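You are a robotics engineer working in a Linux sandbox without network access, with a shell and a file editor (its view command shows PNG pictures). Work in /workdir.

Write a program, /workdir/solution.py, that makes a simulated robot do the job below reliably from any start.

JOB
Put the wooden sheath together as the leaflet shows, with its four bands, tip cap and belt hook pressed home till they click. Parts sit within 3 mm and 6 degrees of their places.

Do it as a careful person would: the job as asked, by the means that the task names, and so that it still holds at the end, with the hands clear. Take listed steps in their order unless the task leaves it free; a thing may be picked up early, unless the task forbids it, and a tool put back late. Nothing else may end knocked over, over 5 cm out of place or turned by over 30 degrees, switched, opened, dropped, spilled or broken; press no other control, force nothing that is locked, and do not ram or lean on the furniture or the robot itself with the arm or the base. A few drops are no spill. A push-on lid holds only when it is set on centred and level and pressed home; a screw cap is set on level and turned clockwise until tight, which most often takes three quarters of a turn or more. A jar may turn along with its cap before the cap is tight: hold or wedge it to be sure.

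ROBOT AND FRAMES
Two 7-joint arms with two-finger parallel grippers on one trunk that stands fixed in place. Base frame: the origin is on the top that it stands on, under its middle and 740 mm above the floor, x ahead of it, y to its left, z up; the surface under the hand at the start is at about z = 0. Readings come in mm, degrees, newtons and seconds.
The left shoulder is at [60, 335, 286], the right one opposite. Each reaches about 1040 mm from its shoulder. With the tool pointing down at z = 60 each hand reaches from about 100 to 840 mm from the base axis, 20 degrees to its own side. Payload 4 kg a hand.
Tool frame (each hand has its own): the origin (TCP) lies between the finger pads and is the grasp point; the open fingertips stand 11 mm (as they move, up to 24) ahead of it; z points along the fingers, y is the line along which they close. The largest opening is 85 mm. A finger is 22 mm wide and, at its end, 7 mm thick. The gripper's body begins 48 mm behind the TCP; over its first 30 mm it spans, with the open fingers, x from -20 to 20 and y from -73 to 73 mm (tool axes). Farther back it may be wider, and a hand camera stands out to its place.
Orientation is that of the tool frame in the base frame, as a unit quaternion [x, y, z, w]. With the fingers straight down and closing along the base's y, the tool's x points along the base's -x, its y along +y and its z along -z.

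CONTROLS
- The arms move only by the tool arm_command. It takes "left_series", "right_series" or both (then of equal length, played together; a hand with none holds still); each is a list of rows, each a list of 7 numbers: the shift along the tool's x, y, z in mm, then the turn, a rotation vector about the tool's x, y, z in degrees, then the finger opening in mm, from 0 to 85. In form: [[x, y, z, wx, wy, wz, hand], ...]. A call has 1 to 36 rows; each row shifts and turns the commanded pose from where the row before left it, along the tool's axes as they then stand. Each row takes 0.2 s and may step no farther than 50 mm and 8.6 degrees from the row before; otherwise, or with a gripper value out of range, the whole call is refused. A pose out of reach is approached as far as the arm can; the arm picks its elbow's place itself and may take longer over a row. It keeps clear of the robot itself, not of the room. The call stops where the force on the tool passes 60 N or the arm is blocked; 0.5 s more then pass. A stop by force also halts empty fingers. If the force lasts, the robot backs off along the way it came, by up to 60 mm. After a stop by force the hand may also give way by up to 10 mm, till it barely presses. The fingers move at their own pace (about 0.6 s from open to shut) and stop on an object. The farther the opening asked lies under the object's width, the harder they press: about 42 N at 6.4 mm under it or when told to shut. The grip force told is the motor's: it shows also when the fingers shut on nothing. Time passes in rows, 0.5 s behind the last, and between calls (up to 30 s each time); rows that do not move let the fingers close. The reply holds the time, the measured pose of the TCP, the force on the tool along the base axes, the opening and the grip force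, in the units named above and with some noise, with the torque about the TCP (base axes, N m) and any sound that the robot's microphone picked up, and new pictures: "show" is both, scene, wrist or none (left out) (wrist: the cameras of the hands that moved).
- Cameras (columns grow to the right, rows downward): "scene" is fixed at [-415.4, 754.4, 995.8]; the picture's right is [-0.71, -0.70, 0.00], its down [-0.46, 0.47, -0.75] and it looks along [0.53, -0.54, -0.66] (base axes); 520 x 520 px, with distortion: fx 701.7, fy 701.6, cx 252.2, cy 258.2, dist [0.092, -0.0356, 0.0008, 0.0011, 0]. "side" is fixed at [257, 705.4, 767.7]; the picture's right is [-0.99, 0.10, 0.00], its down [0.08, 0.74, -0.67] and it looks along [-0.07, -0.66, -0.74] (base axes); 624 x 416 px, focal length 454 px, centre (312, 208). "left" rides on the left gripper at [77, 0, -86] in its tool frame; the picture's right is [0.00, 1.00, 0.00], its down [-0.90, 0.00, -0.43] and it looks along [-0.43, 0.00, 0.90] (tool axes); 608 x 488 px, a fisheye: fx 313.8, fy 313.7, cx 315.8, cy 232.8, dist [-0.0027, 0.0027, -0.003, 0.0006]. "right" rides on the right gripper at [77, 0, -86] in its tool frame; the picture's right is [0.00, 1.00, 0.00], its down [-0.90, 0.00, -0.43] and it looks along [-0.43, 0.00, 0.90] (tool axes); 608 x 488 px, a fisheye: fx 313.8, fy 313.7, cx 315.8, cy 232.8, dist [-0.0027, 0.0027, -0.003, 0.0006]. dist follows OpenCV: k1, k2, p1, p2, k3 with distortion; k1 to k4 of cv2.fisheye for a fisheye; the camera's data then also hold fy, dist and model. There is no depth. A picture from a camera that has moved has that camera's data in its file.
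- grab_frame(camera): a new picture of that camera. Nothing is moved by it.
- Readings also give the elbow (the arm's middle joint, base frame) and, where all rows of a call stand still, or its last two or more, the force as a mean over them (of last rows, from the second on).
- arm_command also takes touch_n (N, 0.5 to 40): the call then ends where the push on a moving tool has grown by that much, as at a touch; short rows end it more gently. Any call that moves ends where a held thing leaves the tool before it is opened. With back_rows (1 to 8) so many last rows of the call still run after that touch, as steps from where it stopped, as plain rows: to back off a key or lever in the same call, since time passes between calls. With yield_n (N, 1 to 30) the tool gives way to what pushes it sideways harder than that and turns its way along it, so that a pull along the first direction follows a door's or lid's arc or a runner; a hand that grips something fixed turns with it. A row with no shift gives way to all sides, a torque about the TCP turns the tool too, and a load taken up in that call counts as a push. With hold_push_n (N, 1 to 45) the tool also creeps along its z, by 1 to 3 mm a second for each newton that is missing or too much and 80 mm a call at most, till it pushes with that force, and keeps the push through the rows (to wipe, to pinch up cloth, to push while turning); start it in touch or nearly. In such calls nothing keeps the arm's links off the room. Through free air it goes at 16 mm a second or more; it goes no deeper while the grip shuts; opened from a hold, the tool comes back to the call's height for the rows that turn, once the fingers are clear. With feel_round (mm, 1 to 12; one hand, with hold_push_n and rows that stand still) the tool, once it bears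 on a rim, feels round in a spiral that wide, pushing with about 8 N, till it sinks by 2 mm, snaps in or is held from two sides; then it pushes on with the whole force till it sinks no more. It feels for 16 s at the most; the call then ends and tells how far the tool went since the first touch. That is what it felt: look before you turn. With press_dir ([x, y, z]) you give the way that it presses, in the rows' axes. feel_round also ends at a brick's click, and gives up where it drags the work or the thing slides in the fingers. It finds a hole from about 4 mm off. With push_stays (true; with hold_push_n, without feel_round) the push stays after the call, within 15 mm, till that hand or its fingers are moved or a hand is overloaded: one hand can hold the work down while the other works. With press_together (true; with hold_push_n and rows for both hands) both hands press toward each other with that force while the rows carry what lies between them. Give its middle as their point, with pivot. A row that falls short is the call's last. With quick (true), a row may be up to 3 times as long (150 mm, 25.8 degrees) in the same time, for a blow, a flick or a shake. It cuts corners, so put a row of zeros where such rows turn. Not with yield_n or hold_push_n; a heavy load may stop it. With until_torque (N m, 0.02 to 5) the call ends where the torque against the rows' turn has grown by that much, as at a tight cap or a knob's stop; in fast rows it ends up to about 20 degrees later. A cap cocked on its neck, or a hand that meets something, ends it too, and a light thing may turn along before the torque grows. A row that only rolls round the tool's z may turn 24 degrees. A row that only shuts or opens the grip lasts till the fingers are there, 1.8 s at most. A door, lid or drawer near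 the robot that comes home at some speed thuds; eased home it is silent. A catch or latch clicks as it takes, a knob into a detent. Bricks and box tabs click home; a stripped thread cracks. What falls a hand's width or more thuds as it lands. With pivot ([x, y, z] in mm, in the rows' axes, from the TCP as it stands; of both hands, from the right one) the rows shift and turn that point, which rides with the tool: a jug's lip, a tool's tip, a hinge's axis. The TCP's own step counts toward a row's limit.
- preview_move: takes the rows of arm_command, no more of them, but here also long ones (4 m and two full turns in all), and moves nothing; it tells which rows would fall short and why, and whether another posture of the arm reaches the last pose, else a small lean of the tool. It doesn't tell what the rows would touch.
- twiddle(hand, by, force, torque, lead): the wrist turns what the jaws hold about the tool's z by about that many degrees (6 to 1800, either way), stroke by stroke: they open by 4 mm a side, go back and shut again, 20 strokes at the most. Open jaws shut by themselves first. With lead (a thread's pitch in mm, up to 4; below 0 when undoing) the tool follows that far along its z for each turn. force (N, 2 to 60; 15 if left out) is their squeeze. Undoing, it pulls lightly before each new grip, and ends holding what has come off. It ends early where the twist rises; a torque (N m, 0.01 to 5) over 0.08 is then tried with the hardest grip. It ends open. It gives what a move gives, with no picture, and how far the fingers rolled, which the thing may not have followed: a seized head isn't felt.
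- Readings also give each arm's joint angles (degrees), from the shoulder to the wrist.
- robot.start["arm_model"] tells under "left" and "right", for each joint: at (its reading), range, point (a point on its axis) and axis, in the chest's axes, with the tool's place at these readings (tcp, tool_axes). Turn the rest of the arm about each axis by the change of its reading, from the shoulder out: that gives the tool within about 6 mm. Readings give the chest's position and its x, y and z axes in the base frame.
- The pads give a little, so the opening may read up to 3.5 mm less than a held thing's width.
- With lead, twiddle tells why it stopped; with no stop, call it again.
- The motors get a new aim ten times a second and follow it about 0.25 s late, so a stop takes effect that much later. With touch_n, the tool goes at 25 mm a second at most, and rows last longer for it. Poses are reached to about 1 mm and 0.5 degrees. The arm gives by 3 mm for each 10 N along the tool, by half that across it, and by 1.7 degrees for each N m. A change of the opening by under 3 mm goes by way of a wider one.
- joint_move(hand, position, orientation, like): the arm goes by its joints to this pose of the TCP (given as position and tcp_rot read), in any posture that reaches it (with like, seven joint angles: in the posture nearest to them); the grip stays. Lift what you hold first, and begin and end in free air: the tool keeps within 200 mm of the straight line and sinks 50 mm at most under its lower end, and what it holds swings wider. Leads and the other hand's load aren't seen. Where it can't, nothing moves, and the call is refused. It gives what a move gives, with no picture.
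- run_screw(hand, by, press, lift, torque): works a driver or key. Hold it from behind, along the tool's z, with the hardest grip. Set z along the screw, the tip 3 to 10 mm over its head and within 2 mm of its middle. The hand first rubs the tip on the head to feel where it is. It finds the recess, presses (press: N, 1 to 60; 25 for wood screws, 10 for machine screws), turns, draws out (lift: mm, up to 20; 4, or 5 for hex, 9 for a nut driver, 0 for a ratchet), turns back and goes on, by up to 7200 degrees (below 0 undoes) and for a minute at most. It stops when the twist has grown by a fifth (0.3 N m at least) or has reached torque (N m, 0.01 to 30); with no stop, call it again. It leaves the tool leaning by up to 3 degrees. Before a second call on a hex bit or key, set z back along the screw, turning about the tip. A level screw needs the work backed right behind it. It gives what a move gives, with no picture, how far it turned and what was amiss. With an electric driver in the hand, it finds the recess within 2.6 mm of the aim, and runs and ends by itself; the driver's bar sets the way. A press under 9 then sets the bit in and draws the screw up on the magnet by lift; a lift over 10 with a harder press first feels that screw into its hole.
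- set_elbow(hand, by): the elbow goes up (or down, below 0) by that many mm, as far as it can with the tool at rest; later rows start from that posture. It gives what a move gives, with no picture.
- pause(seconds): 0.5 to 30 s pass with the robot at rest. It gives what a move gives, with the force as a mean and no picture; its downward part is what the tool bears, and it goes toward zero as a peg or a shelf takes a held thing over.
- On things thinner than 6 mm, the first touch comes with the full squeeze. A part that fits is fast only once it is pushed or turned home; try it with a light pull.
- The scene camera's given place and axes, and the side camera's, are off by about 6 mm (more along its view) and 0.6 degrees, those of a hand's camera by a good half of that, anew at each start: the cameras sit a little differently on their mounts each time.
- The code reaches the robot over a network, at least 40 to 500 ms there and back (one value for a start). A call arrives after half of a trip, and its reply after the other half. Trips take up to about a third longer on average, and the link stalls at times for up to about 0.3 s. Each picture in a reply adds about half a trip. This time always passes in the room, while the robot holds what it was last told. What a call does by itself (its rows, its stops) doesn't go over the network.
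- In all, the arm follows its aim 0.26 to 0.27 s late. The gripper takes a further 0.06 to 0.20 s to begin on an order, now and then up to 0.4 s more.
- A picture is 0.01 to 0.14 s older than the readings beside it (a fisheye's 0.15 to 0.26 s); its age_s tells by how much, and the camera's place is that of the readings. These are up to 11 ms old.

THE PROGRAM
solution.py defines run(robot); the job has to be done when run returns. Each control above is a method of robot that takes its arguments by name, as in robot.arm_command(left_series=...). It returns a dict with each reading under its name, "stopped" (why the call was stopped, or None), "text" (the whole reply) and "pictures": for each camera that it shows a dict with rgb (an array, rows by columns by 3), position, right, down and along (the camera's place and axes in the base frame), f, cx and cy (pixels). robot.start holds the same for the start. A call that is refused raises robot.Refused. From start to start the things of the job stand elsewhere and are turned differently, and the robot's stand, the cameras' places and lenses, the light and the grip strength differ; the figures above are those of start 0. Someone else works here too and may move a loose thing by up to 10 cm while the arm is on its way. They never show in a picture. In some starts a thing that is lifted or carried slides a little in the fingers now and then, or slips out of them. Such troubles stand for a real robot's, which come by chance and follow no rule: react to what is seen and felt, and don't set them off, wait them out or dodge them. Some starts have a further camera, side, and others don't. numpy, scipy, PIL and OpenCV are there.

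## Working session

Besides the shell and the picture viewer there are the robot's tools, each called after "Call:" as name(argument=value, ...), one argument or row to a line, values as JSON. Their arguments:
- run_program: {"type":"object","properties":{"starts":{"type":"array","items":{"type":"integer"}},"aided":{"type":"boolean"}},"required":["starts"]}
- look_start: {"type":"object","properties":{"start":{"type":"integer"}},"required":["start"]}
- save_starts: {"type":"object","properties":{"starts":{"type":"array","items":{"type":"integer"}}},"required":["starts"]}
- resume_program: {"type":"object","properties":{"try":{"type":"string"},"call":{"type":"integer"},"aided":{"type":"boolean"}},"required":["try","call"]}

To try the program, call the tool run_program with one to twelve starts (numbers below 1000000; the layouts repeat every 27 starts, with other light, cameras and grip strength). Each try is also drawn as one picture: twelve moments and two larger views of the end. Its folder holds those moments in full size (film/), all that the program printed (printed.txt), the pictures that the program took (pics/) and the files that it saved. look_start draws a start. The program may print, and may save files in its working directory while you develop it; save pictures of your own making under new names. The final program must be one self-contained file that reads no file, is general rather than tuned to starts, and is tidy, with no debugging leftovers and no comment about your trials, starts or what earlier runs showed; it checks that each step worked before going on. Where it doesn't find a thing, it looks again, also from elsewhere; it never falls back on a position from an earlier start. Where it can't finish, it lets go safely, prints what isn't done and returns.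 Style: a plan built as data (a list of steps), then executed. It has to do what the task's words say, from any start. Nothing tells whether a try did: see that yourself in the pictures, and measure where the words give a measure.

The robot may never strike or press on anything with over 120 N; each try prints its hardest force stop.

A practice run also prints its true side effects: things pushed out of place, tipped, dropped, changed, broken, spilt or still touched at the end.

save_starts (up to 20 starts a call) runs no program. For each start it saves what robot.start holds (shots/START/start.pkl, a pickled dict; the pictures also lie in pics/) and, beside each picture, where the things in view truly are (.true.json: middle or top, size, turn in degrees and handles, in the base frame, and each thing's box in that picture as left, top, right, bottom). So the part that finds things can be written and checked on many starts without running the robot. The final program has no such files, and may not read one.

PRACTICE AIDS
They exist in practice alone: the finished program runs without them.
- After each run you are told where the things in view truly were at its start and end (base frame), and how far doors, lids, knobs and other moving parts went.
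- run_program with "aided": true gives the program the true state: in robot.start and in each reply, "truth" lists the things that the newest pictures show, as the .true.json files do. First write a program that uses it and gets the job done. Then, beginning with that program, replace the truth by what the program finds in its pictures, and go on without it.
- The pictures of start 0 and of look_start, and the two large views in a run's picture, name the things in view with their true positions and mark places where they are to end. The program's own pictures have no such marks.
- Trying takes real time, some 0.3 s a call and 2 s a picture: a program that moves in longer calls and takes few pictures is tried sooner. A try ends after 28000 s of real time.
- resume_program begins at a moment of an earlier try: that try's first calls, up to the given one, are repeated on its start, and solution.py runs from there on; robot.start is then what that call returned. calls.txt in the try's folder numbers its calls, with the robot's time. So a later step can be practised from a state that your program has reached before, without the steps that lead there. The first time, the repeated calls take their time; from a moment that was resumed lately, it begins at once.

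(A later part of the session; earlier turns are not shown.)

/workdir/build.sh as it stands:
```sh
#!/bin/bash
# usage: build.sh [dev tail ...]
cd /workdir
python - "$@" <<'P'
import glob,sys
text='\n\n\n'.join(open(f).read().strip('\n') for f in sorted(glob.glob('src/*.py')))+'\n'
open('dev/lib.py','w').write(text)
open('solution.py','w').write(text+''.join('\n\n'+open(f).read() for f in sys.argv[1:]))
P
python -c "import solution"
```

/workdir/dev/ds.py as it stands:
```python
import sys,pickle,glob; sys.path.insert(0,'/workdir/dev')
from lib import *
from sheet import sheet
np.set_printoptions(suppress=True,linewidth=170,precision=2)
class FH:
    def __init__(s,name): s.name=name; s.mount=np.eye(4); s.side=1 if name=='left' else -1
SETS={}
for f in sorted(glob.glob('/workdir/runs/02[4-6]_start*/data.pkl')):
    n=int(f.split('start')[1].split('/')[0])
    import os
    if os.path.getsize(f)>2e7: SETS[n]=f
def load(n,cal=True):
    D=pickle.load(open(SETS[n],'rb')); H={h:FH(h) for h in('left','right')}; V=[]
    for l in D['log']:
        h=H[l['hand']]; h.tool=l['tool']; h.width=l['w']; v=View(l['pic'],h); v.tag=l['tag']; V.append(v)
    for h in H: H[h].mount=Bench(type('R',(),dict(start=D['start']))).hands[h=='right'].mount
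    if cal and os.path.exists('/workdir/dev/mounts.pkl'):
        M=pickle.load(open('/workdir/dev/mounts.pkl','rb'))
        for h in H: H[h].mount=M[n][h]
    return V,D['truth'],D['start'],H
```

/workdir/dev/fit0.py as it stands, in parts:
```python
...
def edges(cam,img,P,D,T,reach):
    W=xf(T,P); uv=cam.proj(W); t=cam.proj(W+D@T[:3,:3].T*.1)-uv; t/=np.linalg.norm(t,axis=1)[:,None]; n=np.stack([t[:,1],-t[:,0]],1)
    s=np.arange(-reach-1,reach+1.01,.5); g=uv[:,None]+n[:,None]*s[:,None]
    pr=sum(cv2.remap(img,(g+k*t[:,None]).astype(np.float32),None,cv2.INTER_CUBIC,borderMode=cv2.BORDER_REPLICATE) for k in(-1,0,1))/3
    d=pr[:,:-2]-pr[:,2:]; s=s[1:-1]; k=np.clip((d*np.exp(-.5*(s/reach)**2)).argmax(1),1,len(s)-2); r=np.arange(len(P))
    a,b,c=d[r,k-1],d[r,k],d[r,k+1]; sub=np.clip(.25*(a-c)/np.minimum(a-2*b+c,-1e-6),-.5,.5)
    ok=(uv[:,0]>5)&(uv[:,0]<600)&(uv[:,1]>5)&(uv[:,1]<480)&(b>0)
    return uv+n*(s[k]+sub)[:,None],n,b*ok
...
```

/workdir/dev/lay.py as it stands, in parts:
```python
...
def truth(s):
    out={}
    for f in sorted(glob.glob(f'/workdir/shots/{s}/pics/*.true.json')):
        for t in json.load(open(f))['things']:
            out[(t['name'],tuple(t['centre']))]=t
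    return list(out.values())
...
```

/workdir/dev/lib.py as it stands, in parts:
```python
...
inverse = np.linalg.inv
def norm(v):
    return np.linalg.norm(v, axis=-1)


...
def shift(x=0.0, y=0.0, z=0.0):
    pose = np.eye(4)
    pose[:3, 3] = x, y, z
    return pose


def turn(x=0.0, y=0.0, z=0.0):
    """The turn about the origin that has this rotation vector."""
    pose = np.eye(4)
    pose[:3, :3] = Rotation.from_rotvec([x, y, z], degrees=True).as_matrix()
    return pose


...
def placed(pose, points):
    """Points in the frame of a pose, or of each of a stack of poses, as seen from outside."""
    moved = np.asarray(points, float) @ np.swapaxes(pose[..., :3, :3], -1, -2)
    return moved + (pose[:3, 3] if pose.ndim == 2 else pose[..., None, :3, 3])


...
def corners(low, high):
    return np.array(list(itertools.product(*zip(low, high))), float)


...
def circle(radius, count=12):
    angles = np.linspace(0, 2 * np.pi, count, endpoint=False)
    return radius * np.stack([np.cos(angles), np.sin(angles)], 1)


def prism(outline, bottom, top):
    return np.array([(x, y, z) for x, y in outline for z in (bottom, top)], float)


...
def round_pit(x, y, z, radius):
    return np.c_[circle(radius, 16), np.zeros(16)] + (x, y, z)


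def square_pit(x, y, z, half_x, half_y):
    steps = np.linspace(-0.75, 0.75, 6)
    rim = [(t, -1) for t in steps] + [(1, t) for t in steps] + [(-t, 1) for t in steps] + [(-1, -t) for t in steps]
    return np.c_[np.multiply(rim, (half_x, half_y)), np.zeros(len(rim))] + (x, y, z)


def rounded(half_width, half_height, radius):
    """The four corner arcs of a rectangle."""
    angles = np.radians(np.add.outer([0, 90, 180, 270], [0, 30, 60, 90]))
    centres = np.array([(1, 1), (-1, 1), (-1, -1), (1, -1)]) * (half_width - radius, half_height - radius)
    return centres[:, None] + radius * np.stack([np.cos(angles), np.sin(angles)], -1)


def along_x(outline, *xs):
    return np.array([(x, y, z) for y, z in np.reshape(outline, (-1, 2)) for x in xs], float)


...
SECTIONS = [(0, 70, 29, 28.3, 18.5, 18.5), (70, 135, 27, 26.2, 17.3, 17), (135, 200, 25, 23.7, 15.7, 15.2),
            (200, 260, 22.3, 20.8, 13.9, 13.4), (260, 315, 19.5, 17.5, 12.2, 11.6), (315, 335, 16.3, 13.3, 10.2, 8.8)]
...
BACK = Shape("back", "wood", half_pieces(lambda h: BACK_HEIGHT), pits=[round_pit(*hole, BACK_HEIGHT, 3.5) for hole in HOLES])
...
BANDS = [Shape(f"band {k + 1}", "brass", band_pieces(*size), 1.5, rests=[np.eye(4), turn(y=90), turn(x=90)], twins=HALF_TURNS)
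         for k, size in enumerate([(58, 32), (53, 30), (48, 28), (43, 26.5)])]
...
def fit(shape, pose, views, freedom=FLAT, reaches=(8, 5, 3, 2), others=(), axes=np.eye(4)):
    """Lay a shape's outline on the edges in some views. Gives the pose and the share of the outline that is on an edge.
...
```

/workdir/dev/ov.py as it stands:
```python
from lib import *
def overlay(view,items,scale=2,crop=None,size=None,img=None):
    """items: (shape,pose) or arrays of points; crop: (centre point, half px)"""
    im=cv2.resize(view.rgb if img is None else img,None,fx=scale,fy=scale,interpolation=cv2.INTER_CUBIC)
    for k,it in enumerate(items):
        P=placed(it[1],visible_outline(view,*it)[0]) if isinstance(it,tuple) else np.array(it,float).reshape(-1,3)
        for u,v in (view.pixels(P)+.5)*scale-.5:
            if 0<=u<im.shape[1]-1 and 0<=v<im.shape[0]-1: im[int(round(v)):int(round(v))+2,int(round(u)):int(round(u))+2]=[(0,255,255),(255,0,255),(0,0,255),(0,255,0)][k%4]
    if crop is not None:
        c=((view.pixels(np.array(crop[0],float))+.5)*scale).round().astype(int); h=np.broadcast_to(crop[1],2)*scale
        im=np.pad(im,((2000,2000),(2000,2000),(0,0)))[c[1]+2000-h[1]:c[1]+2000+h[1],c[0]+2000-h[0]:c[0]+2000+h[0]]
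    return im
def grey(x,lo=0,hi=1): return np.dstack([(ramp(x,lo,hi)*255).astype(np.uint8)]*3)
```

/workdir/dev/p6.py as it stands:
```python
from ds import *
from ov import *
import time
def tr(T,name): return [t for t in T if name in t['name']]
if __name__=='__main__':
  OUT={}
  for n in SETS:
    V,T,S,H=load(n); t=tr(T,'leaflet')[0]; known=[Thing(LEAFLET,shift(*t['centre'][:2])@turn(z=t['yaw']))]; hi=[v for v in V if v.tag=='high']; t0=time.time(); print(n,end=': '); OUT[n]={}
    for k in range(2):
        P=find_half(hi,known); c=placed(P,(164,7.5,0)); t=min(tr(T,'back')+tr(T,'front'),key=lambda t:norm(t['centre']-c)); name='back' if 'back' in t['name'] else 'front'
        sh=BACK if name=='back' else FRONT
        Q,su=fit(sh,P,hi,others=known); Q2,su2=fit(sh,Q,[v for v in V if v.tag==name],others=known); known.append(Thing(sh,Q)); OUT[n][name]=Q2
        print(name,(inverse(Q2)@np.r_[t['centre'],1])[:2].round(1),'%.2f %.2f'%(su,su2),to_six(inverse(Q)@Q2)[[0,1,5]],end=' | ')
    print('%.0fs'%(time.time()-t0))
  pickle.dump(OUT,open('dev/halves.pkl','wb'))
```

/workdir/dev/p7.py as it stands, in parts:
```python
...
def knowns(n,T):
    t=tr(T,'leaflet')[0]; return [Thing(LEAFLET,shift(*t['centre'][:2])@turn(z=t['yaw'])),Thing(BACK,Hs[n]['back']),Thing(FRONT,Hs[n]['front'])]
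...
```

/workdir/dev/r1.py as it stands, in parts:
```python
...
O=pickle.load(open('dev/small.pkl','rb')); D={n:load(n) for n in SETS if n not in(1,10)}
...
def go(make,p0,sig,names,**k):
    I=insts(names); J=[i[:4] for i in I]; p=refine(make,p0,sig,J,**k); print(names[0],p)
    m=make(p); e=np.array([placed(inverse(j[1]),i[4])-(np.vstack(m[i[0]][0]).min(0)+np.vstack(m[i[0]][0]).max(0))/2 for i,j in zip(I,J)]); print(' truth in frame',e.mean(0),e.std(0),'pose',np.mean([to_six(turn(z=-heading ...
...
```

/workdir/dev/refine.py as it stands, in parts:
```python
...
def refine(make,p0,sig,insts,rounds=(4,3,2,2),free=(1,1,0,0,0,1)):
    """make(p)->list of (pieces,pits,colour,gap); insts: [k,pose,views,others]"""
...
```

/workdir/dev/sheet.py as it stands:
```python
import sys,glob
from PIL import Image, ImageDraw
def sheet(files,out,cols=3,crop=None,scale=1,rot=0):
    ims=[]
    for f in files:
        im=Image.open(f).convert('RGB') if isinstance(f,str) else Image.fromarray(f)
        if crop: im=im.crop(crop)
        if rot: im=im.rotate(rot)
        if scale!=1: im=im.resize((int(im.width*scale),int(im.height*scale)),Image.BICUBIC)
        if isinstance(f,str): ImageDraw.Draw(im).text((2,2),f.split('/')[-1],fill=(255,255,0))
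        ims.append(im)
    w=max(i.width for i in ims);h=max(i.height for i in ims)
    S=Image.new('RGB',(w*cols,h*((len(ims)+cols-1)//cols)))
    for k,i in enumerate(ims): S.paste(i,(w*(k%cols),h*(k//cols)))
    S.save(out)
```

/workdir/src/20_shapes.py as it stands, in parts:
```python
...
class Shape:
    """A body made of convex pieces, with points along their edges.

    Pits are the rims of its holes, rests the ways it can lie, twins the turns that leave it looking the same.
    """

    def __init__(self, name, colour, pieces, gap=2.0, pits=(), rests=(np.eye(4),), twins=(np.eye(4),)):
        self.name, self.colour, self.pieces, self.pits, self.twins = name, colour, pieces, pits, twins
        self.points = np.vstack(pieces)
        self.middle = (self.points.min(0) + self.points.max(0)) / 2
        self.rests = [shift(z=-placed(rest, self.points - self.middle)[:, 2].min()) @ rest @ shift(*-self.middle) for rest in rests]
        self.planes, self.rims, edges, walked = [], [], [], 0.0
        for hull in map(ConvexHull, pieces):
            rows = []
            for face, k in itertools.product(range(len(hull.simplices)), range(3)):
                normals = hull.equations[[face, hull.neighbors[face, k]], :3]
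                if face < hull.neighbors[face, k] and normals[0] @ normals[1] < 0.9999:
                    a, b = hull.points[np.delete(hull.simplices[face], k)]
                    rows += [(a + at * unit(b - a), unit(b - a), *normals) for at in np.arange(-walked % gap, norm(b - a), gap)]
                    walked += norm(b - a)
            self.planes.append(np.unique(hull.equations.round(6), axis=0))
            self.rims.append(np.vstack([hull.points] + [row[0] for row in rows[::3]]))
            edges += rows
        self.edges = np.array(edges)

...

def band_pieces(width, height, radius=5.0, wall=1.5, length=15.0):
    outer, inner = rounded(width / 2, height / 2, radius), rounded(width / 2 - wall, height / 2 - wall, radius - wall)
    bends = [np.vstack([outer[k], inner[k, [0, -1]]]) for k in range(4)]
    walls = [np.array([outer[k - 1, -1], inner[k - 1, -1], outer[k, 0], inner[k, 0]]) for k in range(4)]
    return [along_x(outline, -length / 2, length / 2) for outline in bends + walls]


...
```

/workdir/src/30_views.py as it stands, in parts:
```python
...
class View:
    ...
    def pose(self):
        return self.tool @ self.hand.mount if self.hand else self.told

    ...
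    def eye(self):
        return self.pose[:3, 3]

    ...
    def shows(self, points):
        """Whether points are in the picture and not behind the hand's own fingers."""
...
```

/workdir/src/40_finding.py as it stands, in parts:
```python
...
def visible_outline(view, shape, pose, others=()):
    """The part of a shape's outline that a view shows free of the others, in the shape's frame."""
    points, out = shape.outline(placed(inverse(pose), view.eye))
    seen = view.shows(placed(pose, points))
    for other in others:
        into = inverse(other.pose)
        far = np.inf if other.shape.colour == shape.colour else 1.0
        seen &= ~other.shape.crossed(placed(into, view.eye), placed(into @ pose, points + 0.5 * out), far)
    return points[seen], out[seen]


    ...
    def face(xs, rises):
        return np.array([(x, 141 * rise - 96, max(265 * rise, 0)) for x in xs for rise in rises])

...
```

```bash
cd /workdir && cat > dev/r2.py <<'P'
from r1 import *
import r1
def bp(w,h,r,wall,l,c):
    outer,lip,inner=(rounded(w/2-d,h/2-d,r-d) for d in (0,c,wall))
    pick=[([k]*4,[0,1,2,3],[k,k],[0,3]) for k in range(4)]+[([k-1,k],[3,0],[k-1,k],[3,0]) for k in range(4)]
    return [np.vstack([along_x(outer[a,b],c-l/2,l/2-c),along_x(lip[a,b],-l/2,l/2),along_x(inner[d,e],-l/2,l/2)]) for a,b,d,e in pick]
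go(lambda p:[(bp(p[2*k],p[2*k+1],*p[8:]),[],'brass',1.5) for k in range(4)],[58,32,53,30,48,28,43,26.5,5,1.5,15,.8],[1]*8+[1,.05,.3,.1],[b.name for b in BANDS])
xs=(0,1.5,20,27,32,35)
go(lambda p:[([np.vstack([along_x(rounded(p[2*i],p[2*i+1],min(p[12],.8*p[2*i+1])),x) for i,x in enumerate(xs[:5]+(p[13],))])],[],'brass',1.2)],[17,11.7,18,12.5,17,11.5,15,10,10,8,4,4,5,35],.5,['tip cap'],rounds=(4,3,3,2,2))
def hook(p):
    t,h,c=p[:3]; q=p[4:].reshape(-1,2); parts=[([(-t,0),(-t,1-h),(1-t,-h),(t-1,-h),(t,1-h),(t,0)],c),(q[[0,1,2,6,7,8]],p[3]),(q[2:7],p[3])]
    return [([prism(s,-w,w)[:,[0,2,1]] for s,w in parts],[],'dark',1.2)]
for i,o in enumerate(r1.O):
    if o[1]=='belt hook': r1.O[i]=(o[0],o[1],shift(z=1)@o[2],*o[3:])
go(hook,[11,9,5,9,-16.3,0,16,0,13.7,8.3,29.8,8.7,32.6,11,30.3,14,9.3,18,-12,17,-16.4,11.5],[.3,.3,.3]+[.3]*19,['belt hook'])
go(lambda p:[([np.vstack([prism(circle(p[0]),p[2]-p[1],p[1]-p[2]),prism(circle(p[0]-p[2]),-p[1],p[1])])],[],'dark',.8)],[3,8,1],[1,1,.1],['peg'])
P
time python dev/r2.py; cat > dev/r3.py <<'P'
from refine import *
from p7 import knowns,tr
D={n:load(n) for n in list(SETS) if n!=15}; I=[]
for n,(V,T,S,H) in D.items():
    K=knowns(n,T)
    for k in (0,1):
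        c=K[1+k].middle; W=sorted([v for v in V if v.tag!='high' and v.shows(c[None])[0]],key=lambda v:norm(v.eye-c))[:5]
        I.append([k,K[1+k].pose@shift(1.7*k,0,0),W,[K[0],K[2-k]],np.array(tr(T,('back','front')[k])[0]['centre'],float)])
X=[0,70,135,200,260,315,335]
def make(p):
    w=p[:12].reshape(6,2); h=p[12:24].reshape(6,2); sp=p[24:32].reshape(4,2); r,rm,rt,hb,L,rb=p[32:38]; ho=p[38:42]; sl=p[42:45]; X[-1]=L; out=[]
    for front in (0,1):
        pcs=[]; prof=[(0,None),(0,1),(.29,.29),(1,0)] if front else [(0,None),(0,1),(1,0)]
        for i in range(6):
            P=[]
            for e in (0,1):
                H=h[i,e] if front else hb; R=r if front else rb; end=((rm if front else rb) if (i,e)==(0,0) else -(rt if front else rb) if (i,e)==(5,1) else 0)
                P+=[(X[i+e]+end*a,s*(w[i,e]-R*a),0 if b is None else H-R*b) for a,b in prof for s in(1,-1)]
            pcs.append(np.array(P))
        H=h[0,0] if front else hb; R=r if front else rb; E=rm if front else rb
        for ring,ins in (([(0,20),sp[0],sp[1],sp[2],(sp[2][0],20)],[(E,0),(E*.8,-R*.2),(E*.3,-R*.6),(0,-R),(0,0)]),([(sp[2][0],20),sp[2],sp[3],(sp[3][0],20)],[(0,0),(0,-R),(0,-R),(0,0)])):
            pcs.append(np.vstack([np.c_[np.array(ring,float)+a*np.array(ins),np.full(len(ring),0 if b is None else H-R*b)] for a,b in prof]))
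        pits=[square_pit(sl[0],0,h[0].mean(),sl[1],sl[2])] if front else [round_pit(x,s*y,hb,3.5) for x,y in ho.reshape(2,2) for s in(1,-1)]
        out.append((pcs,pits,'wood',3.))
    return out
S=np.array(SECTIONS); p0=np.r_[S[:,2:4].ravel(),S[:,4:6].ravel(),-7,41.5,-4.5,44,12,34.2,29,28.7, 4,4,2,11,335,.5, 35,20.5,232,14.8, 35,11.5,5.5]
J=[i[:4] for i in I]; p=refine(make,p0,.5,J,rounds=(4,3,3,2,2))
print('w',p[:12],'\nh',p[12:24],'\nspur',p[24:32],'\nr,rm,rt,hb,L,rb',p[32:38],'holes',p[38:42],'slot',p[42:])
for k in (0,1): e=np.array([placed(inverse(j[1]),i[4]) for i,j in zip(I,J) if i[0]==k]); print(e.mean(0),e.std(0))
P
time python dev/r3.py
```

```text
median |res| 0.47 46133
band 1 [56.49 32.15 51.99 30.37 47.   28.85 41.62 26.53  5.83  0.98 14.92  0.69]
 truth in frame [-0.08 -0.   -0.06] [0.39 0.38 0.11] pose [14.56  0.    0.  ]
median |res| 0.45 4719
tip cap [16.11 12.66 17.38 11.43 17.29 10.96 15.11 10.16 10.23  8.42  4.57  4.26  4.21 34.25]
 truth in frame [ 0.19  0.13 -0.5 ] [0.25 0.35 0.  ] pose [12.5  0.   0. ]
median |res| 0.41 9032
belt hook [ 10.88   8.24   4.32   8.81 -16.56  -0.15  16.13  -0.14  13.46   8.53  29.74   8.99  33.01  10.57  30.08  13.46   9.56  17.11 -11.54  15.92 -16.81  11.02]
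 truth in frame [ 0.19 -0.17  0.57] [0.42 0.35 0.  ] pose [ 9. -0. -0.]
median |res| 0.37 18410
peg [2.81 7.56 1.19]
 truth in frame [-0.05  0.06  0.02] [0.41 0.37 0.22] pose [ 8.44 -2.33  1.86]
median |res| 0.43 33991
w [28.82 28.22 26.74 25.92 24.54 23.41 22.   20.71 19.32 17.11 15.97 12.94] 
h [17.21 18.06 16.79 15.88 14.7  13.93 12.97 12.15 11.39 10.33  9.69  7.88] 
spur [-6.69 40.82 -3.88 43.31 11.99 33.76 28.95 28.52] 
r,rm,rt,hb,L,rb [  3.25   4.84   2.38   9.74 334.98  -0.27] holes [ 34.96  20.52 232.2   14.88] slot [35.57 11.18  5.47]
[164.02   7.48   6.  ] [0.24 0.38 0.  ]
[164.17   7.44   9.  ] [0.4  0.34 0.  ]
real	0m57.026s
user	0m55.829s
sys	0m7.334s

real	0m34.244s
user	0m32.703s
sys	0m4.322s
```

```bash
cd /workdir && python - <<'P'
import sys; sys.path.insert(0,'/workdir/dev')
from ds import *
from ov import *
Hs=pickle.load(open('dev/halves.pkl','rb')); ims=[]; C=[]
for n in (0,3,4,12,6,9,13,14):
    V,T,S,H=load(n); P=Hs[n]['back']; c=placed(P,BACK.middle)
    W=sorted([v for v in V if v.tag!='high' and v.shows(c[None])[0]],key=lambda v:norm(v.eye-c))[:5]
    P,_=fit(BACK,P,W,reaches=(3,2))
    for v in W:
        e=placed(inverse(P),v.eye)
        for k,p in enumerate(((22,5,10),(240,0,10))):
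            w=placed(P,p); d=e-p
            if v.shows(w+corners((-25,-25,0),(25,25,1))).all() and norm(d[:2])>.45*d[2]: C.append((k,norm(d),n,v,w,P,d))
for k in (0,1):
    for _,d,n,v,w,P,dd in sorted([c for c in C if c[0]==k],key=lambda c:c[1])[:4]: ims.append(overlay(v,[(BACK,P)],4,(w,58))); print(n,dd.round())
sheet(ims,'pics/a.png',4)
P
```

```text
0 [ 97.  -7. 182.]
3 [132. -82. 174.]
13 [138. -82. 176.]
9 [  41. -180.  174.]
0 [-28. -76. 174.]
13 [-37.  97. 164.]
0 [ 23. 111. 161.]
12 [-74. -60. 173.]
```

View /workdir/pics/a.png

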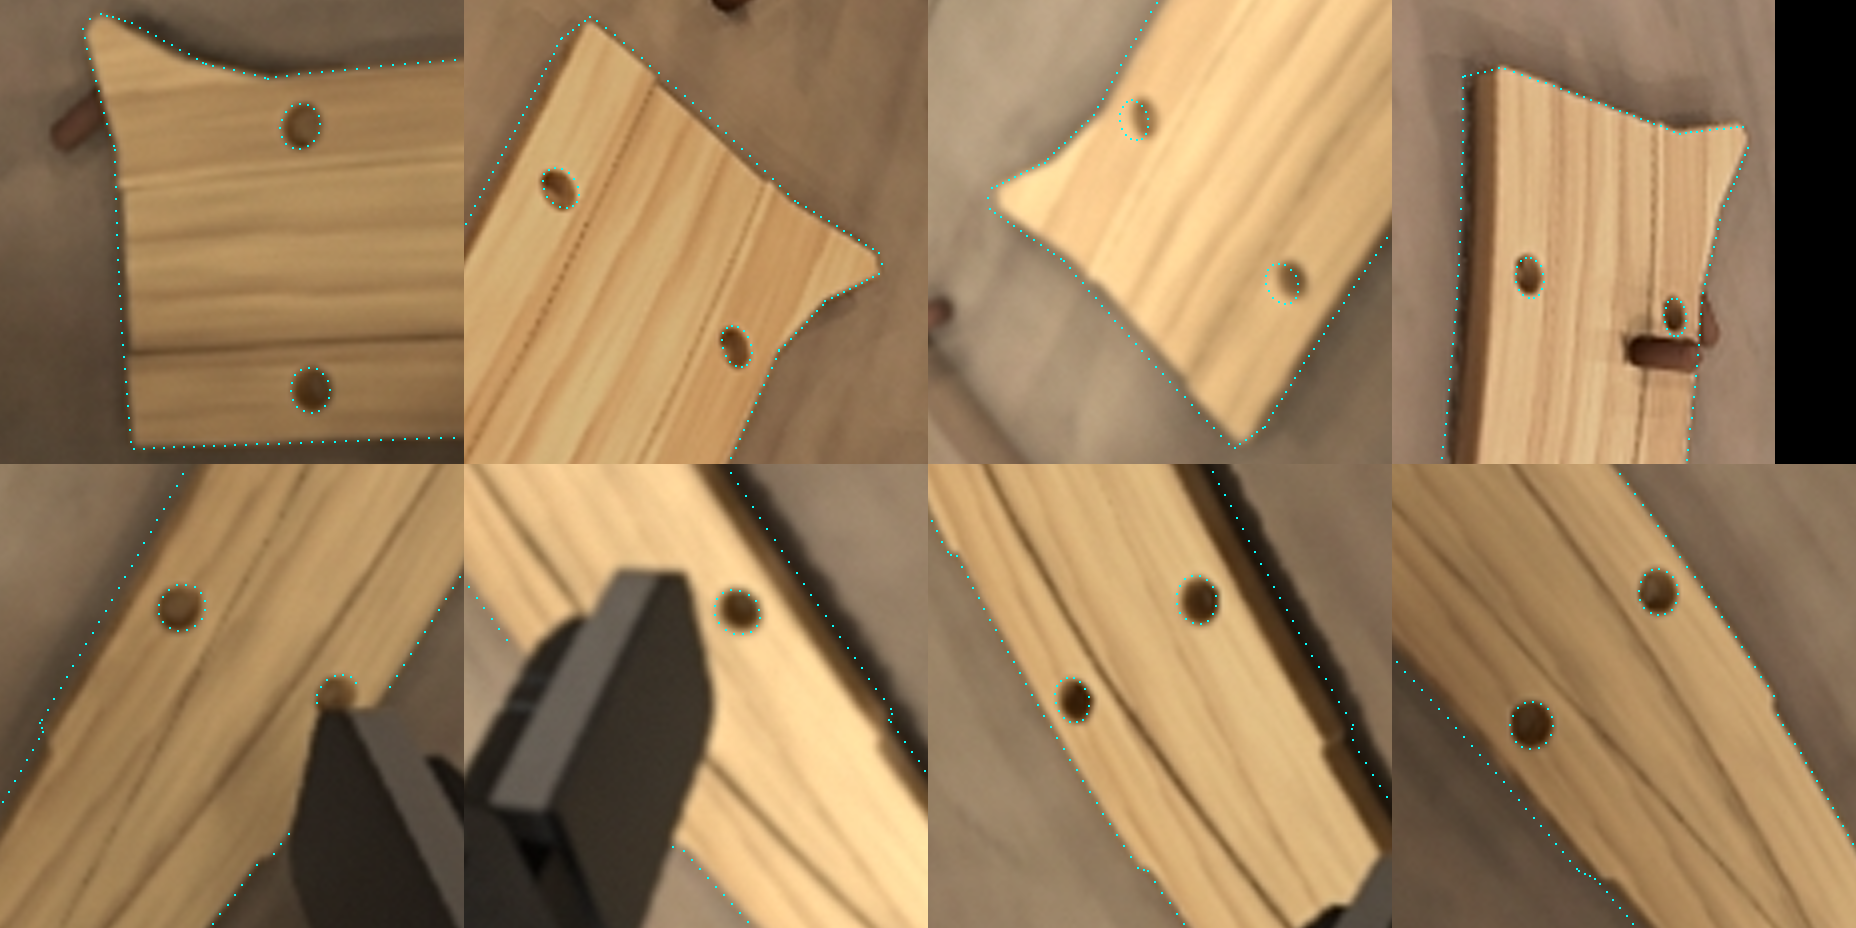

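```bash
cd /workdir && python - <<'P'
s=open('dev/r3.py').read()
s=s.replace("P+=[(X[i+e]+end*a,s*(w[i,e]-R*a),0 if b is None else H-R*b)","P+=[(X[i+e]+end*a,s*(w[i,e]-R*a),(0 if front else H-.1) if b is None else H-R*b)").replace("np.full(len(ring),0 if b is None else H-R*b)","np.full(len(ring),(0 if front else H-.1) if b is None else H-R*b)")
s=s.replace("r,rm,rt,hb,L,rb=p[32:38]","r,rm,rt,hb,L,zh=p[32:38]; rb=0").replace("round_pit(x,s*y,hb,3.5)","round_pit(x,s*y,zh,3.4)").replace("335,.5,","335,11,").replace("if front else [(0,None),(0,1),(1,0)]","if front else [(0,None),(0,0)]")
s=s.replace("rounds=(4,3,3,2,2)","rounds=(4,3,3,2,2,2)").replace("p=refine(make,p0,.5,","p=refine(make,p0,.3,")
open('dev/r3.py','w').write(s)
P
python dev/r3.py
```

```text
median |res| 0.39 33380
w [29.27 28.52 27.07 26.17 24.77 23.71 22.25 20.98 19.56 17.43 16.26 13.34] 
h [17.37 18.39 17.25 16.64 15.42 14.59 13.6  12.87 11.93 11.13 10.12  8.4 ] 
spur [-6.9  41.16 -3.89 43.66 12.13 34.25 29.02 28.75] 
r,rm,rt,hb,L,rb [  4.98   4.41   2.22   9.81 335.16   9.99] holes [ 34.93  20.51 231.95  14.83] slot [35.87 11.17  5.46]
[163.79   7.54   6.  ] [0.24 0.36 0.  ]
[164.41   7.4    9.  ] [0.42 0.33 0.  ]
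```

```bash
cd /workdir && python - <<'P'
import sys; sys.path.insert(0,'/workdir/dev')
from lay import truth
for n in (0,9):
    for t in truth(n): print({k:v for k,v in t.items() if k not in('box',)}) if n==0 or 'peg' in t['name'] else 0
P
grep -il "touch" runs/*/printed.txt | head; grep -h -i -m6 "touch\|stop" runs/0{05,06,07,08,09,10}_start0/printed.txt | cut -c1-200 | head -20
```

```text
{'name': 'sheath back', 'centre': [226.0, 129.0, 6.0], 'size': [11.0, 73.0, 342.0], 'yaw': -103.0, 'tilt': 90, 'foot_top_z': [0.0, 11.0]}
{'name': 'carved sheath front', 'centre': [353.0, 75.0, 9.0], 'size': [342.0, 73.0, 18.0], 'yaw': -89.0, 'tilt': 0, 'foot_top_z': [0.0, 19.0]}
{'name': 'sheath peg', 'centre': [38.0, 203.0, 8.0], 'size': [6.0, 6.0, 16.0], 'yaw': -44.0, 'tilt': 0, 'foot_top_z': [0.0, 16.0]}
{'name': 'sheath peg', 'centre': [145.0, 79.0, 8.0], 'size': [6.0, 6.0, 16.0], 'yaw': -145.0, 'tilt': 0, 'foot_top_z': [0.0, 16.0]}
{'name': 'sheath peg', 'centre': [244.0, 305.0, 3.0], 'size': [6.0, 6.0, 16.0], 'yaw': -151.0, 'tilt': 90, 'foot_top_z': [-1.0, 7.0]}
{'name': 'sheath peg', 'centre': [215.0, 176.0, 19.0], 'size': [6.0, 6.0, 16.0], 'yaw': 76.0, 'tilt': 0, 'foot_top_z': [11.0, 27.0]}
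{'name': 'brass band', 'centre': [380.0, -199.0, 16.0], 'size': [32.0, 58.0, 15.0], 'yaw': 70.0, 'tilt': 90, 'foot_top_z': [0.0, 32.0]}
{'name': 'brass band', 'centre': [229.0, -82.0, 15.0], 'size': [30.0, 53.0, 15.0], 'yaw': -101.0, 'tilt': 90, 'foot_top_z': [0.0, 30.0]}
{'name': 'brass band', 'centre': [100.0, -129.0, 14.0], 'size': [28.0, 48.0, 15.0], 'yaw': -100.0, 'tilt': 90, 'foot_top_z': [0.0, 28.0]}
{'name': 'brass band', 'centre': [269.0, -124.0, 13.0], 'size': [26.0, 43.0, 15.0], 'yaw': -116.0, 'tilt': 90, 'foot_top_z': [0.0, 27.0]}
{'name': 'brass tip cap', 'centre': [188.0, -330.0, 12.0], 'size': [25.0, 36.0, 35.0], 'yaw': 101.0, 'tilt': 90, 'foot_top_z': [0.0, 25.0]}
{'name': 'belt hook', 'centre': [436.0, 366.0, 14.0], 'size': [51.0, 18.0, 27.0], 'yaw': 112.0, 'tilt': 0, 'foot_top_z': [0.0, 27.0]}
{'name': 'sheath leaflet', 'centre': [564.0, 93.0, 133.0], 'size': [420.0, 193.0, 265.0], 'yaw': -81.0, 'tilt': 0, 'foot_top_z': [0.0, 265.0]}
{'name': 'sheath peg', 'centre': [728.0, 67.0, 3.0], 'size': [6.0, 6.0, 16.0], 'yaw': 113.0, 'tilt': 90, 'foot_top_z': [-1.0, 7.0]}
{'name': 'sheath peg', 'centre': [851.0, 142.0, 8.0], 'size': [6.0, 6.0, 16.0], 'yaw': 92.0, 'tilt': 0, 'foot_top_z': [0.0, 16.0]}
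{'name': 'sheath peg', 'centre': [725.0, 98.0, 19.0], 'size': [6.0, 6.0, 16.0], 'yaw': -16.0, 'tilt': 0, 'foot_top_z': [11.0, 27.0]}
{'name': 'sheath peg', 'centre': [870.0, -111.0, 8.0], 'size': [6.0, 6.0, 16.0], 'yaw': -124.0, 'tilt': 0, 'foot_top_z': [0.0, 16.0]}
runs/005_start0/printed.txt
runs/009_start0/printed.txt
touch 85 [173.3, 146.1, 57.6] [-0.4, -0.2, 0.4] 85.2
touch 60 [164.1, 142.4, 49.8] [-1.3, -0.1, -1.3] 60.3
touch 40 [159.1, 141.2, 46.4] [0.3, 0.2, 0.6] 40.3
touch 20 [153.1, 139.5, 43.7] [-0.2, -0.7, 0.2] 20.4
touch 6 [149.9, 138.2, 41.2] [-0.1, 0.4, -0.3] 6.7
touch 0 [144.4, 136.8, 38.7] [0.3, -1.1, 0.5] 0.1
{'stopped': None, 'text': 'left hand would fall short: row 1 (row 1: joint 6, 7 at its end (1 is at the shoulder); short by 1.0 mm and 8.0 degrees; another posture of the arm reaches the last pose)', 
{'stopped': None, 'text': 'every row is in reach', 'every row is in reach': '', 'truth': [{'name': 'sheath back', 'centre': [226.0, 129.0, 6.0], 'size': [11.0, 73.0, 342.0], 'yaw': -103.0, 'tilt': 90,
{'stopped': None, 'text': 'left hand would fall short: row 1 (row 1: joint 4, 6 at its end (1 is at the shoulder); short by 348.0 mm and 0.0 degrees; no clear posture reaches the last pose from here)'
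{'stopped': None, 'text': 'left hand would fall short: row 2 (row 2: joint 4, 7 at its end (1 is at the shoulder); short by 130.0 mm and 0.0 degrees; no clear posture reaches the last pose from here)'
{'stopped': None, 'text': 'left hand would fall short: row 1 (row 1: joint 4, 6 at its end (1 is at the shoulder); short by 140.0 mm and 0.0 degrees; no clear posture reaches the last pose from here)'
l [379.8 289.4  27.4] err [-0.2 -0.6 27.4] [-0.1  0.   0.1] F [0.4, -0.6, 0.9] M [-0.01, -0.01, 0.03] w 85.2 q7 138.2 t 7.0 stopped in row 6 (left hand): the force on the tool changed by as much as wa
l [204.6  60.2  37.8] err [ 0.2 -0.6  4.7] [ 0.2 -0.   0. ] F [0.0, 0.0, 0.5] M [-0.02, -0.02, -0.01] w 5.8 q7 3.7 t 15.2 ['stopped in row 7 (left hand): the force on the tool changed ']
l [235.3  60.9  37.2] err [0.5 0.6 4.4] [-0.3  0.  -0.1] F [0.3, -0.3, 0.2] M [-0.03, -0.02, 0.01] w 6.0 q7 4.3 t 31.1 ['stopped in row 7 (left hand): the force on the tool changed ']
l [196.6 255.1  38.3] err [-1.3 -0.1  4.5] [-0.1  0.3  0.3] F [-0.3, 0.1, 1.7] M [0.02, -0.04, 0.01] w 5.9 q7 -5.0 t 49.6 ['stopped in row 7 (left hand): the force on the tool changed ']
r [240.3 312.9  24. ] err [-1.3 -0.5  3.1] [-0.2  0.1  0.2] F [-1.3, 0.2, 0.6] M [0.02, -0.01, 0.0] w 16.3 q7 34.4 t 67.8 ['stopped in row 8 (right hand): the force on the tool changed']
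r [ 338.2 -330.6   24.7] err [-1.8 -0.6  3.6] [ 0.2 -0.3 -0.2] F [0.2, -0.6, 0.9] M [0.01, 0.01, -0.01] w 6.1 q7 59.5 t 78.1 ['stopped in row 4 (right hand): the force on the tool changed']
r [ 339.8 -358.4   22.9] err [0.3 0.5 2.4] [0.1 0.5 0.2] F [-0.2, -0.6, -0.3] M [-0.02, -0.02, 0.01] w 16.0 q7 118.5 t 88.5 ['stopped in row 8 (right hand): the force on the tool changed']
r [237.7 258.5  43. ] err [0.5 0.4 9.3] [ 0.  -0.2 -0. ] F [-0.3, -0.8, 0.9] M [-0.04, -0.01, -0.01] w 6.0 q7 3.0 t 125.0 ['stopped in row 7 (right hand): the force on the tool changed']
r [238.4 257.7  44.8] err [ 1.1 -0.1 11.4] [-0.1 -0.1  0. ] F [1.3, -0.3, 0.4] M [-0.03, 0.0, 0.02] w 5.9 q7 3.0 t 123.9 ['stopped in row 4 (right hand): the force on the tool changed']
```

```bash
cd /workdir && python - <<'P'
s=open('/workdir/src/20_shapes.py').read()
s=s.replace("def __init__(self, name, colour, pieces, gap=2.0, pits=(), rests=(np.eye(4),), twins=(np.eye(4),)):","def __init__(self, name, colour, pieces, gap=2.0, pits=(), rests=(np.eye(4),), twins=(np.eye(4),), face=None):")
s=s.replace("        self.points = np.vstack(pieces)\n","        self.points, self.face = np.vstack(pieces), face or self\n")
s=s.replace('''twins the turns that leave it looking the same.
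''','''twins the turns that leave it looking the same.
    If it has a face, that is what shows clear edges.
''')
a=s.index('def band_pieces'); b=s.index('PLATE = ')
s=s[:a]+'''def band_pieces(width, height, radius=4.6, wall=0.7, length=14.7):
    outer, inner = rounded(width / 2, height / 2, radius), rounded(width / 2 - wall, height / 2 - wall, radius - wall)
    bends = [np.vstack([outer[k], inner[k, [0, -1]]]) for k in range(4)]
    walls = [np.array([outer[k - 1, -1], inner[k - 1, -1], outer[k, 0], inner[k, 0]]) for k in range(4)]
    return [along_x(outline, -length / 2, length / 2) for outline in bends + walls]


# The sheath's frame: origin in the middle of the mouth's lower edge, x toward the tip, z up.
# Its sections, each by two ends: x, half width, the front's height, and how far along x the rounding goes.
SECTIONS = np.array([[(0, 29.2, 17.6, 0.8), (70, 28.5, 18.4, 0)], [(70, 27.1, 17.3, 0), (135, 26.2, 16.6, 0)],
                     [(135, 24.8, 15.4, 0), (200, 23.7, 14.6, 0)], [(200, 22.2, 13.6, 0), (260, 21, 12.9, 0)],
                     [(260, 19.6, 11.9, 0), (315, 17.4, 11.1, 0)], [(315, 16.3, 10.1, 0), (335, 13.3, 8.4, -0.55)]])
# The spur's two pieces, by corners: x, y and the way that the rounding goes.
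SPUR = [[(0, 20, 0.8, 0), (-7, 41.2, 0.65, -0.2), (-4, 43.7, 0.25, -0.6), (12, 34.2, 0, -1), (12, 20, 0, 0)],
        [(12, 20, 0, 0), (12, 34.2, 0, -1), (29, 28.7, 0, -1), (29, 20, 0, 0)]]
BACK_HEIGHT, SEEN_HEIGHT = 11.0, 10.0       # of the back's inner face: where it is touched, and where it is seen
HOLES = [(35, 20.5), (35, -20.5), (232, 14.8), (232, -14.8)]
SLOT_X, SLOT_Z = 35.2, 18.0


def wood_pieces(bottom, top, radius=0.0):
    """The sheath's outline as convex pieces with rounded upper edges; top(h) is the height where the front's is h."""
    outlines = [[(x, side * w, dx, -side, h) for x, w, h, dx in ends for side in (1, -1)] for ends in SECTIONS]
    pieces = []
    for outline in outlines + [[(*corner, 17.6) for corner in piece] for piece in SPUR]:
        pieces.append(np.array([point for x, y, dx, dy, h in outline for point in [(x, y, bottom)] + [
            (x + a * radius * dx, y + a * radius * dy, top(h) - b * radius) for a, b in ((0, 1), (0.29, 0.29), (1, 0))]]))
    return pieces


def half_width(x):
    return np.interp(x, *SECTIONS.reshape(-1, 4).T[:2])


BACK = Shape("back", "wood", wood_pieces(0, lambda h: BACK_HEIGHT), face=Shape(
    "inner face", "wood", wood_pieces(SEEN_HEIGHT - 0.1, lambda h: SEEN_HEIGHT), pits=[round_pit(*hole, SEEN_HEIGHT, 3.4) for hole in HOLES]))
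FRONT = Shape("front", "wood", wood_pieces(0, lambda h: h, 5), pits=[square_pit(SLOT_X, 0, SLOT_Z, 11.2, 5.5)])
SHEATH = Shape("sheath", "wood", wood_pieces(0, lambda h: h + BACK_HEIGHT, 5), pits=[square_pit(SLOT_X, 0, SLOT_Z + BACK_HEIGHT, 11.2, 5.5)])

HALF_TURNS = [np.eye(4), turn(x=180), turn(y=180), turn(z=180)]
PEG = Shape("peg", "dark", [np.vstack([prism(circle(2.85), -6.6, 6.6), prism(circle(1.7), -7.8, 7.8)])], 0.8,
            rests=[np.eye(4), turn(y=90)], twins=HALF_TURNS)
BANDS = [Shape(f"band {k + 1}", "brass", band_pieces(*size), 1.5, rests=[np.eye(4), turn(y=90), turn(x=90)], twins=HALF_TURNS)
         for k, size in enumerate([(56.3, 31), (51.7, 29.2), (46.6, 27.6), (41.4, 25.4)])]
CAP_SECTIONS = [(0, 16.6, 11.9), (2.5, 17.4, 11.8), (20, 17.3, 11.2), (27, 15.1, 10.4), (32, 10.3, 8.7), (34.3, 4.7, 4.4)]
CAP = Shape("tip cap", "brass", [np.vstack([along_x(rounded(w, h, min(4.4, 0.8 * h)), x) for x, w, h in CAP_SECTIONS])], 1.2,
            rests=[np.eye(4), turn(y=-90), turn(x=90)], twins=HALF_TURNS[:2])
# The hook from the side, with half its width: tenon, body and overhang. Its origin is where the tenon meets the body.
HOOK_PARTS = [([(-10.9, 0), (-10.9, -7.6), (-10, -8.6), (10, -8.6), (10.9, -7.6), (10.9, 0)], 4.5),
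              ([(-16.5, 0), (16.1, 0), (13.5, 8.7), (9.6, 17.4), (-11.5, 16.2), (-16.8, 11.3)], 8.8),
              ([(13.5, 8.7), (29.7, 9.2), (33, 10.8), (30.1, 13.7), (9.6, 17.4)], 8.8)]
HOOK = Shape("belt hook", "dark", [prism(side, -half, half)[:, [0, 2, 1]] for side, half in HOOK_PARTS], 1.2,
             rests=[np.eye(4), turn(x=90), turn(x=-90), turn(x=180)])

'''+s[b:]
open('/workdir/src/20_shapes.py','w').write(s)
s=open('/workdir/src/40_finding.py').read()
s=s.replace("points, out = shape.outline(","points, out = shape.face.outline(")
open('/workdir/src/40_finding.py','w').write(s)
P
./build.sh; python dev/p6.py | cut -c1-150 | head -8; python dev/p7.py
```

```text
0: back [164.    7.5] 0.85 0.98 [-0.17  0.62 -0.31] | front [164.7   7.3] 0.76 0.95 [-0.66  0.85 -0.31] | 7s
1: back [163.6   8.1] 0.69 0.93 [ 0.38 -0.65  0.  ] | front [163.9   7.5] 0.60 0.92 [ 0.76 -0.37 -0.05] | 7s
8: back [163.3   8.6] 0.77 0.95 [ 0.13 -0.04  0.02] | front [163.9   7.4] 0.75 0.95 [-0.14  0.93 -0.12] | 7s
10: front [164.1   7.6] 0.75 0.92 [-0.24 -0.52  0.14] | back [164.   8.] 0.74 0.94 [-0.48 -0.64  0.12] | 8s
11: back [163.3   7.6] 0.76 0.94 [-0.06 -0.26  0.39] | front [164.3   7.8] 0.78 0.93 [-0.26  0.16  0.37] | 9s
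12: back [163.6   7.8] 0.72 0.98 [-0.52  2.33 -0.51] | front [164.8   8. ] 0.73 0.96 [-0.51  2.4  -0.58] | 9s
13: back [163.3   7.1] 0.83 0.91 [ 0.05  0.34 -0.03] | front [164.5   7.5] 0.81 0.93 [-0.39 -0.24  0.15] | 9s
3: front [164.2   7.6] 0.75 0.95 [ 0.43 -0.09  0.05] | back [163.9   8.1] 0.92 0.93 [ 0.05 -0.39  0.04] | 8s
0: [-152.  -69.   89.] p0.74/0.04 p0.77/0.05 p0.74/0.20 p0.81/0.11 b0.82/0.78 b0.86/0.76 b0.80/0.71 b0.81/0.63 t0.85/0.48 h0.66/0.46 29s
1: [-141.  -78.   95.] p0.83/0.12 p0.80/0.09 p0.77/0.10 p0.77/0.04 b0.83/0.78 b0.78/0.71 b0.14/0.15[-7.5 -9.3 -0.2] b0.79/0.61 t0.83/0.49 h0.84/0.44 28s
8: [-112.  -64.   92.] p0.72/0.15 p0.78/0.06 p0.82/0.14 b0.75/0.74 b0.77/0.66 b0.80/0.65 b0.74/0.56 t0.83/0.53 h0.64/0.39 p0.70/0.13 27s
10: [-170.  -36.   88.] p0.74/0.23 p0.77/0.14 p0.82/0.19 p0.82/0.13 b0.71/0.73 b0.83/0.74 b0.76/0.63 b0.83/0.63 t0.87/0.43 h0.25/0.34[-9.3 12.5  4. ] 25s
11: [-109.  -65.   91.] p0.77/0.15 p0.65/0.14 p0.71/0.11 p0.71/0.09 b0.78/0.65 b0.74/0.61 b0.77/0.67 b0.79/0.60 t0.92/0.43 h0.67/0.39 23s
12: [-157.  -60.   91.] p0.81/0.20 p0.80/0.11 p0.80/0.14 p0.81/0.08 b0.85/0.78 b0.75/0.63 b0.79/0.75 b0.83/0.66 t0.82/0.46 h0.83/0.51 22s
13: [-150.  -55.   89.] p0.70/0.08 p0.73/0.26 p0.75/0.10 p0.71/0.03 b0.77/0.79 b0.76/0.70 b0.79/0.65 b0.79/0.62 t0.83/0.43 h0.63/0.45 22s
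3: [-162.  -62.   92.] p0.82/0.07 p0.81/0.09 p0.83/0.08 p0.83/0.05 b0.79/0.74 b0.86/0.75 b0.83/0.74 b0.84/0.66 t0.90/0.44 h0.83/0.35 24s
4: [-127.  -60.   92.] p0.78/0.07 p0.80/0.10 p0.82/0.07 b0.82/0.68 b0.76/0.71 b0.69/0.70 b0.79/0.65 t0.80/0.51 h0.83/0.46 p0.77/0.20 25s
5: [ -95. -109.   99.] p0.80/0.12 p0.76/0.08 p0.78/0.19 p0.78/0.18 b0.80/0.80 b0.78/0.67 b0.78/0.66 b0.81/0.62 t0.91/0.49 h0.67/0.43 26s
7: [-149.  -39.   90.] p0.70/0.08 p0.66/0.09[-0.1 -0.2 10.8] p0.78/0.11 p0.81/0.06 b0.79/0.72 b0.78/0.69 b0.62/0.60 b0.76/0.61 t0.92/0.48 h0.76/0.46 23s
14: [-143.  -91.   91.] p0.79/0.16 p0.80/0.11 p0.81/0.06 p0.77/0.08 b0.80/0.67 b0.82/0.70 b0.76/0.68 b0.86/0.66 t0.86/0.46 h0.83/0.35 24s
15: [-162.  -80.   92.] p0.76/0.08 p0.76/0.11 p0.78/0.09 b0.74/0.75 b0.79/0.69 b0.80/0.62 b0.81/0.60 t0.72/0.55 h0.80/0.39 p0.77/0.07 23s
18: [-108.  -91.   96.] p0.77/0.08 p0.77/0.06 p0.55/0.21 p0.79/0.10 b0.82/0.73 b0.69/0.67 b0.76/0.65 b0.75/0.59 t0.86/0.46 h0.76/0.45 23s
6: [-136.  -97.   95.] p0.83/0.07 p0.81/0.07 p0.84/0.13 p0.80/0.13 b0.84/0.75 b0.77/0.71 b0.86/0.77 b0.86/0.66 t0.90/0.43 h0.79/0.43 24s
9: [-38. -97.  99.] p0.77/0.14 p0.84/0.10 p0.82/0.23 p0.82/0.09 b0.81/0.73 b0.78/0.71 b0.79/0.66 b0.85/0.67 t0.86/0.47 h0.82/0.49 25s
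```

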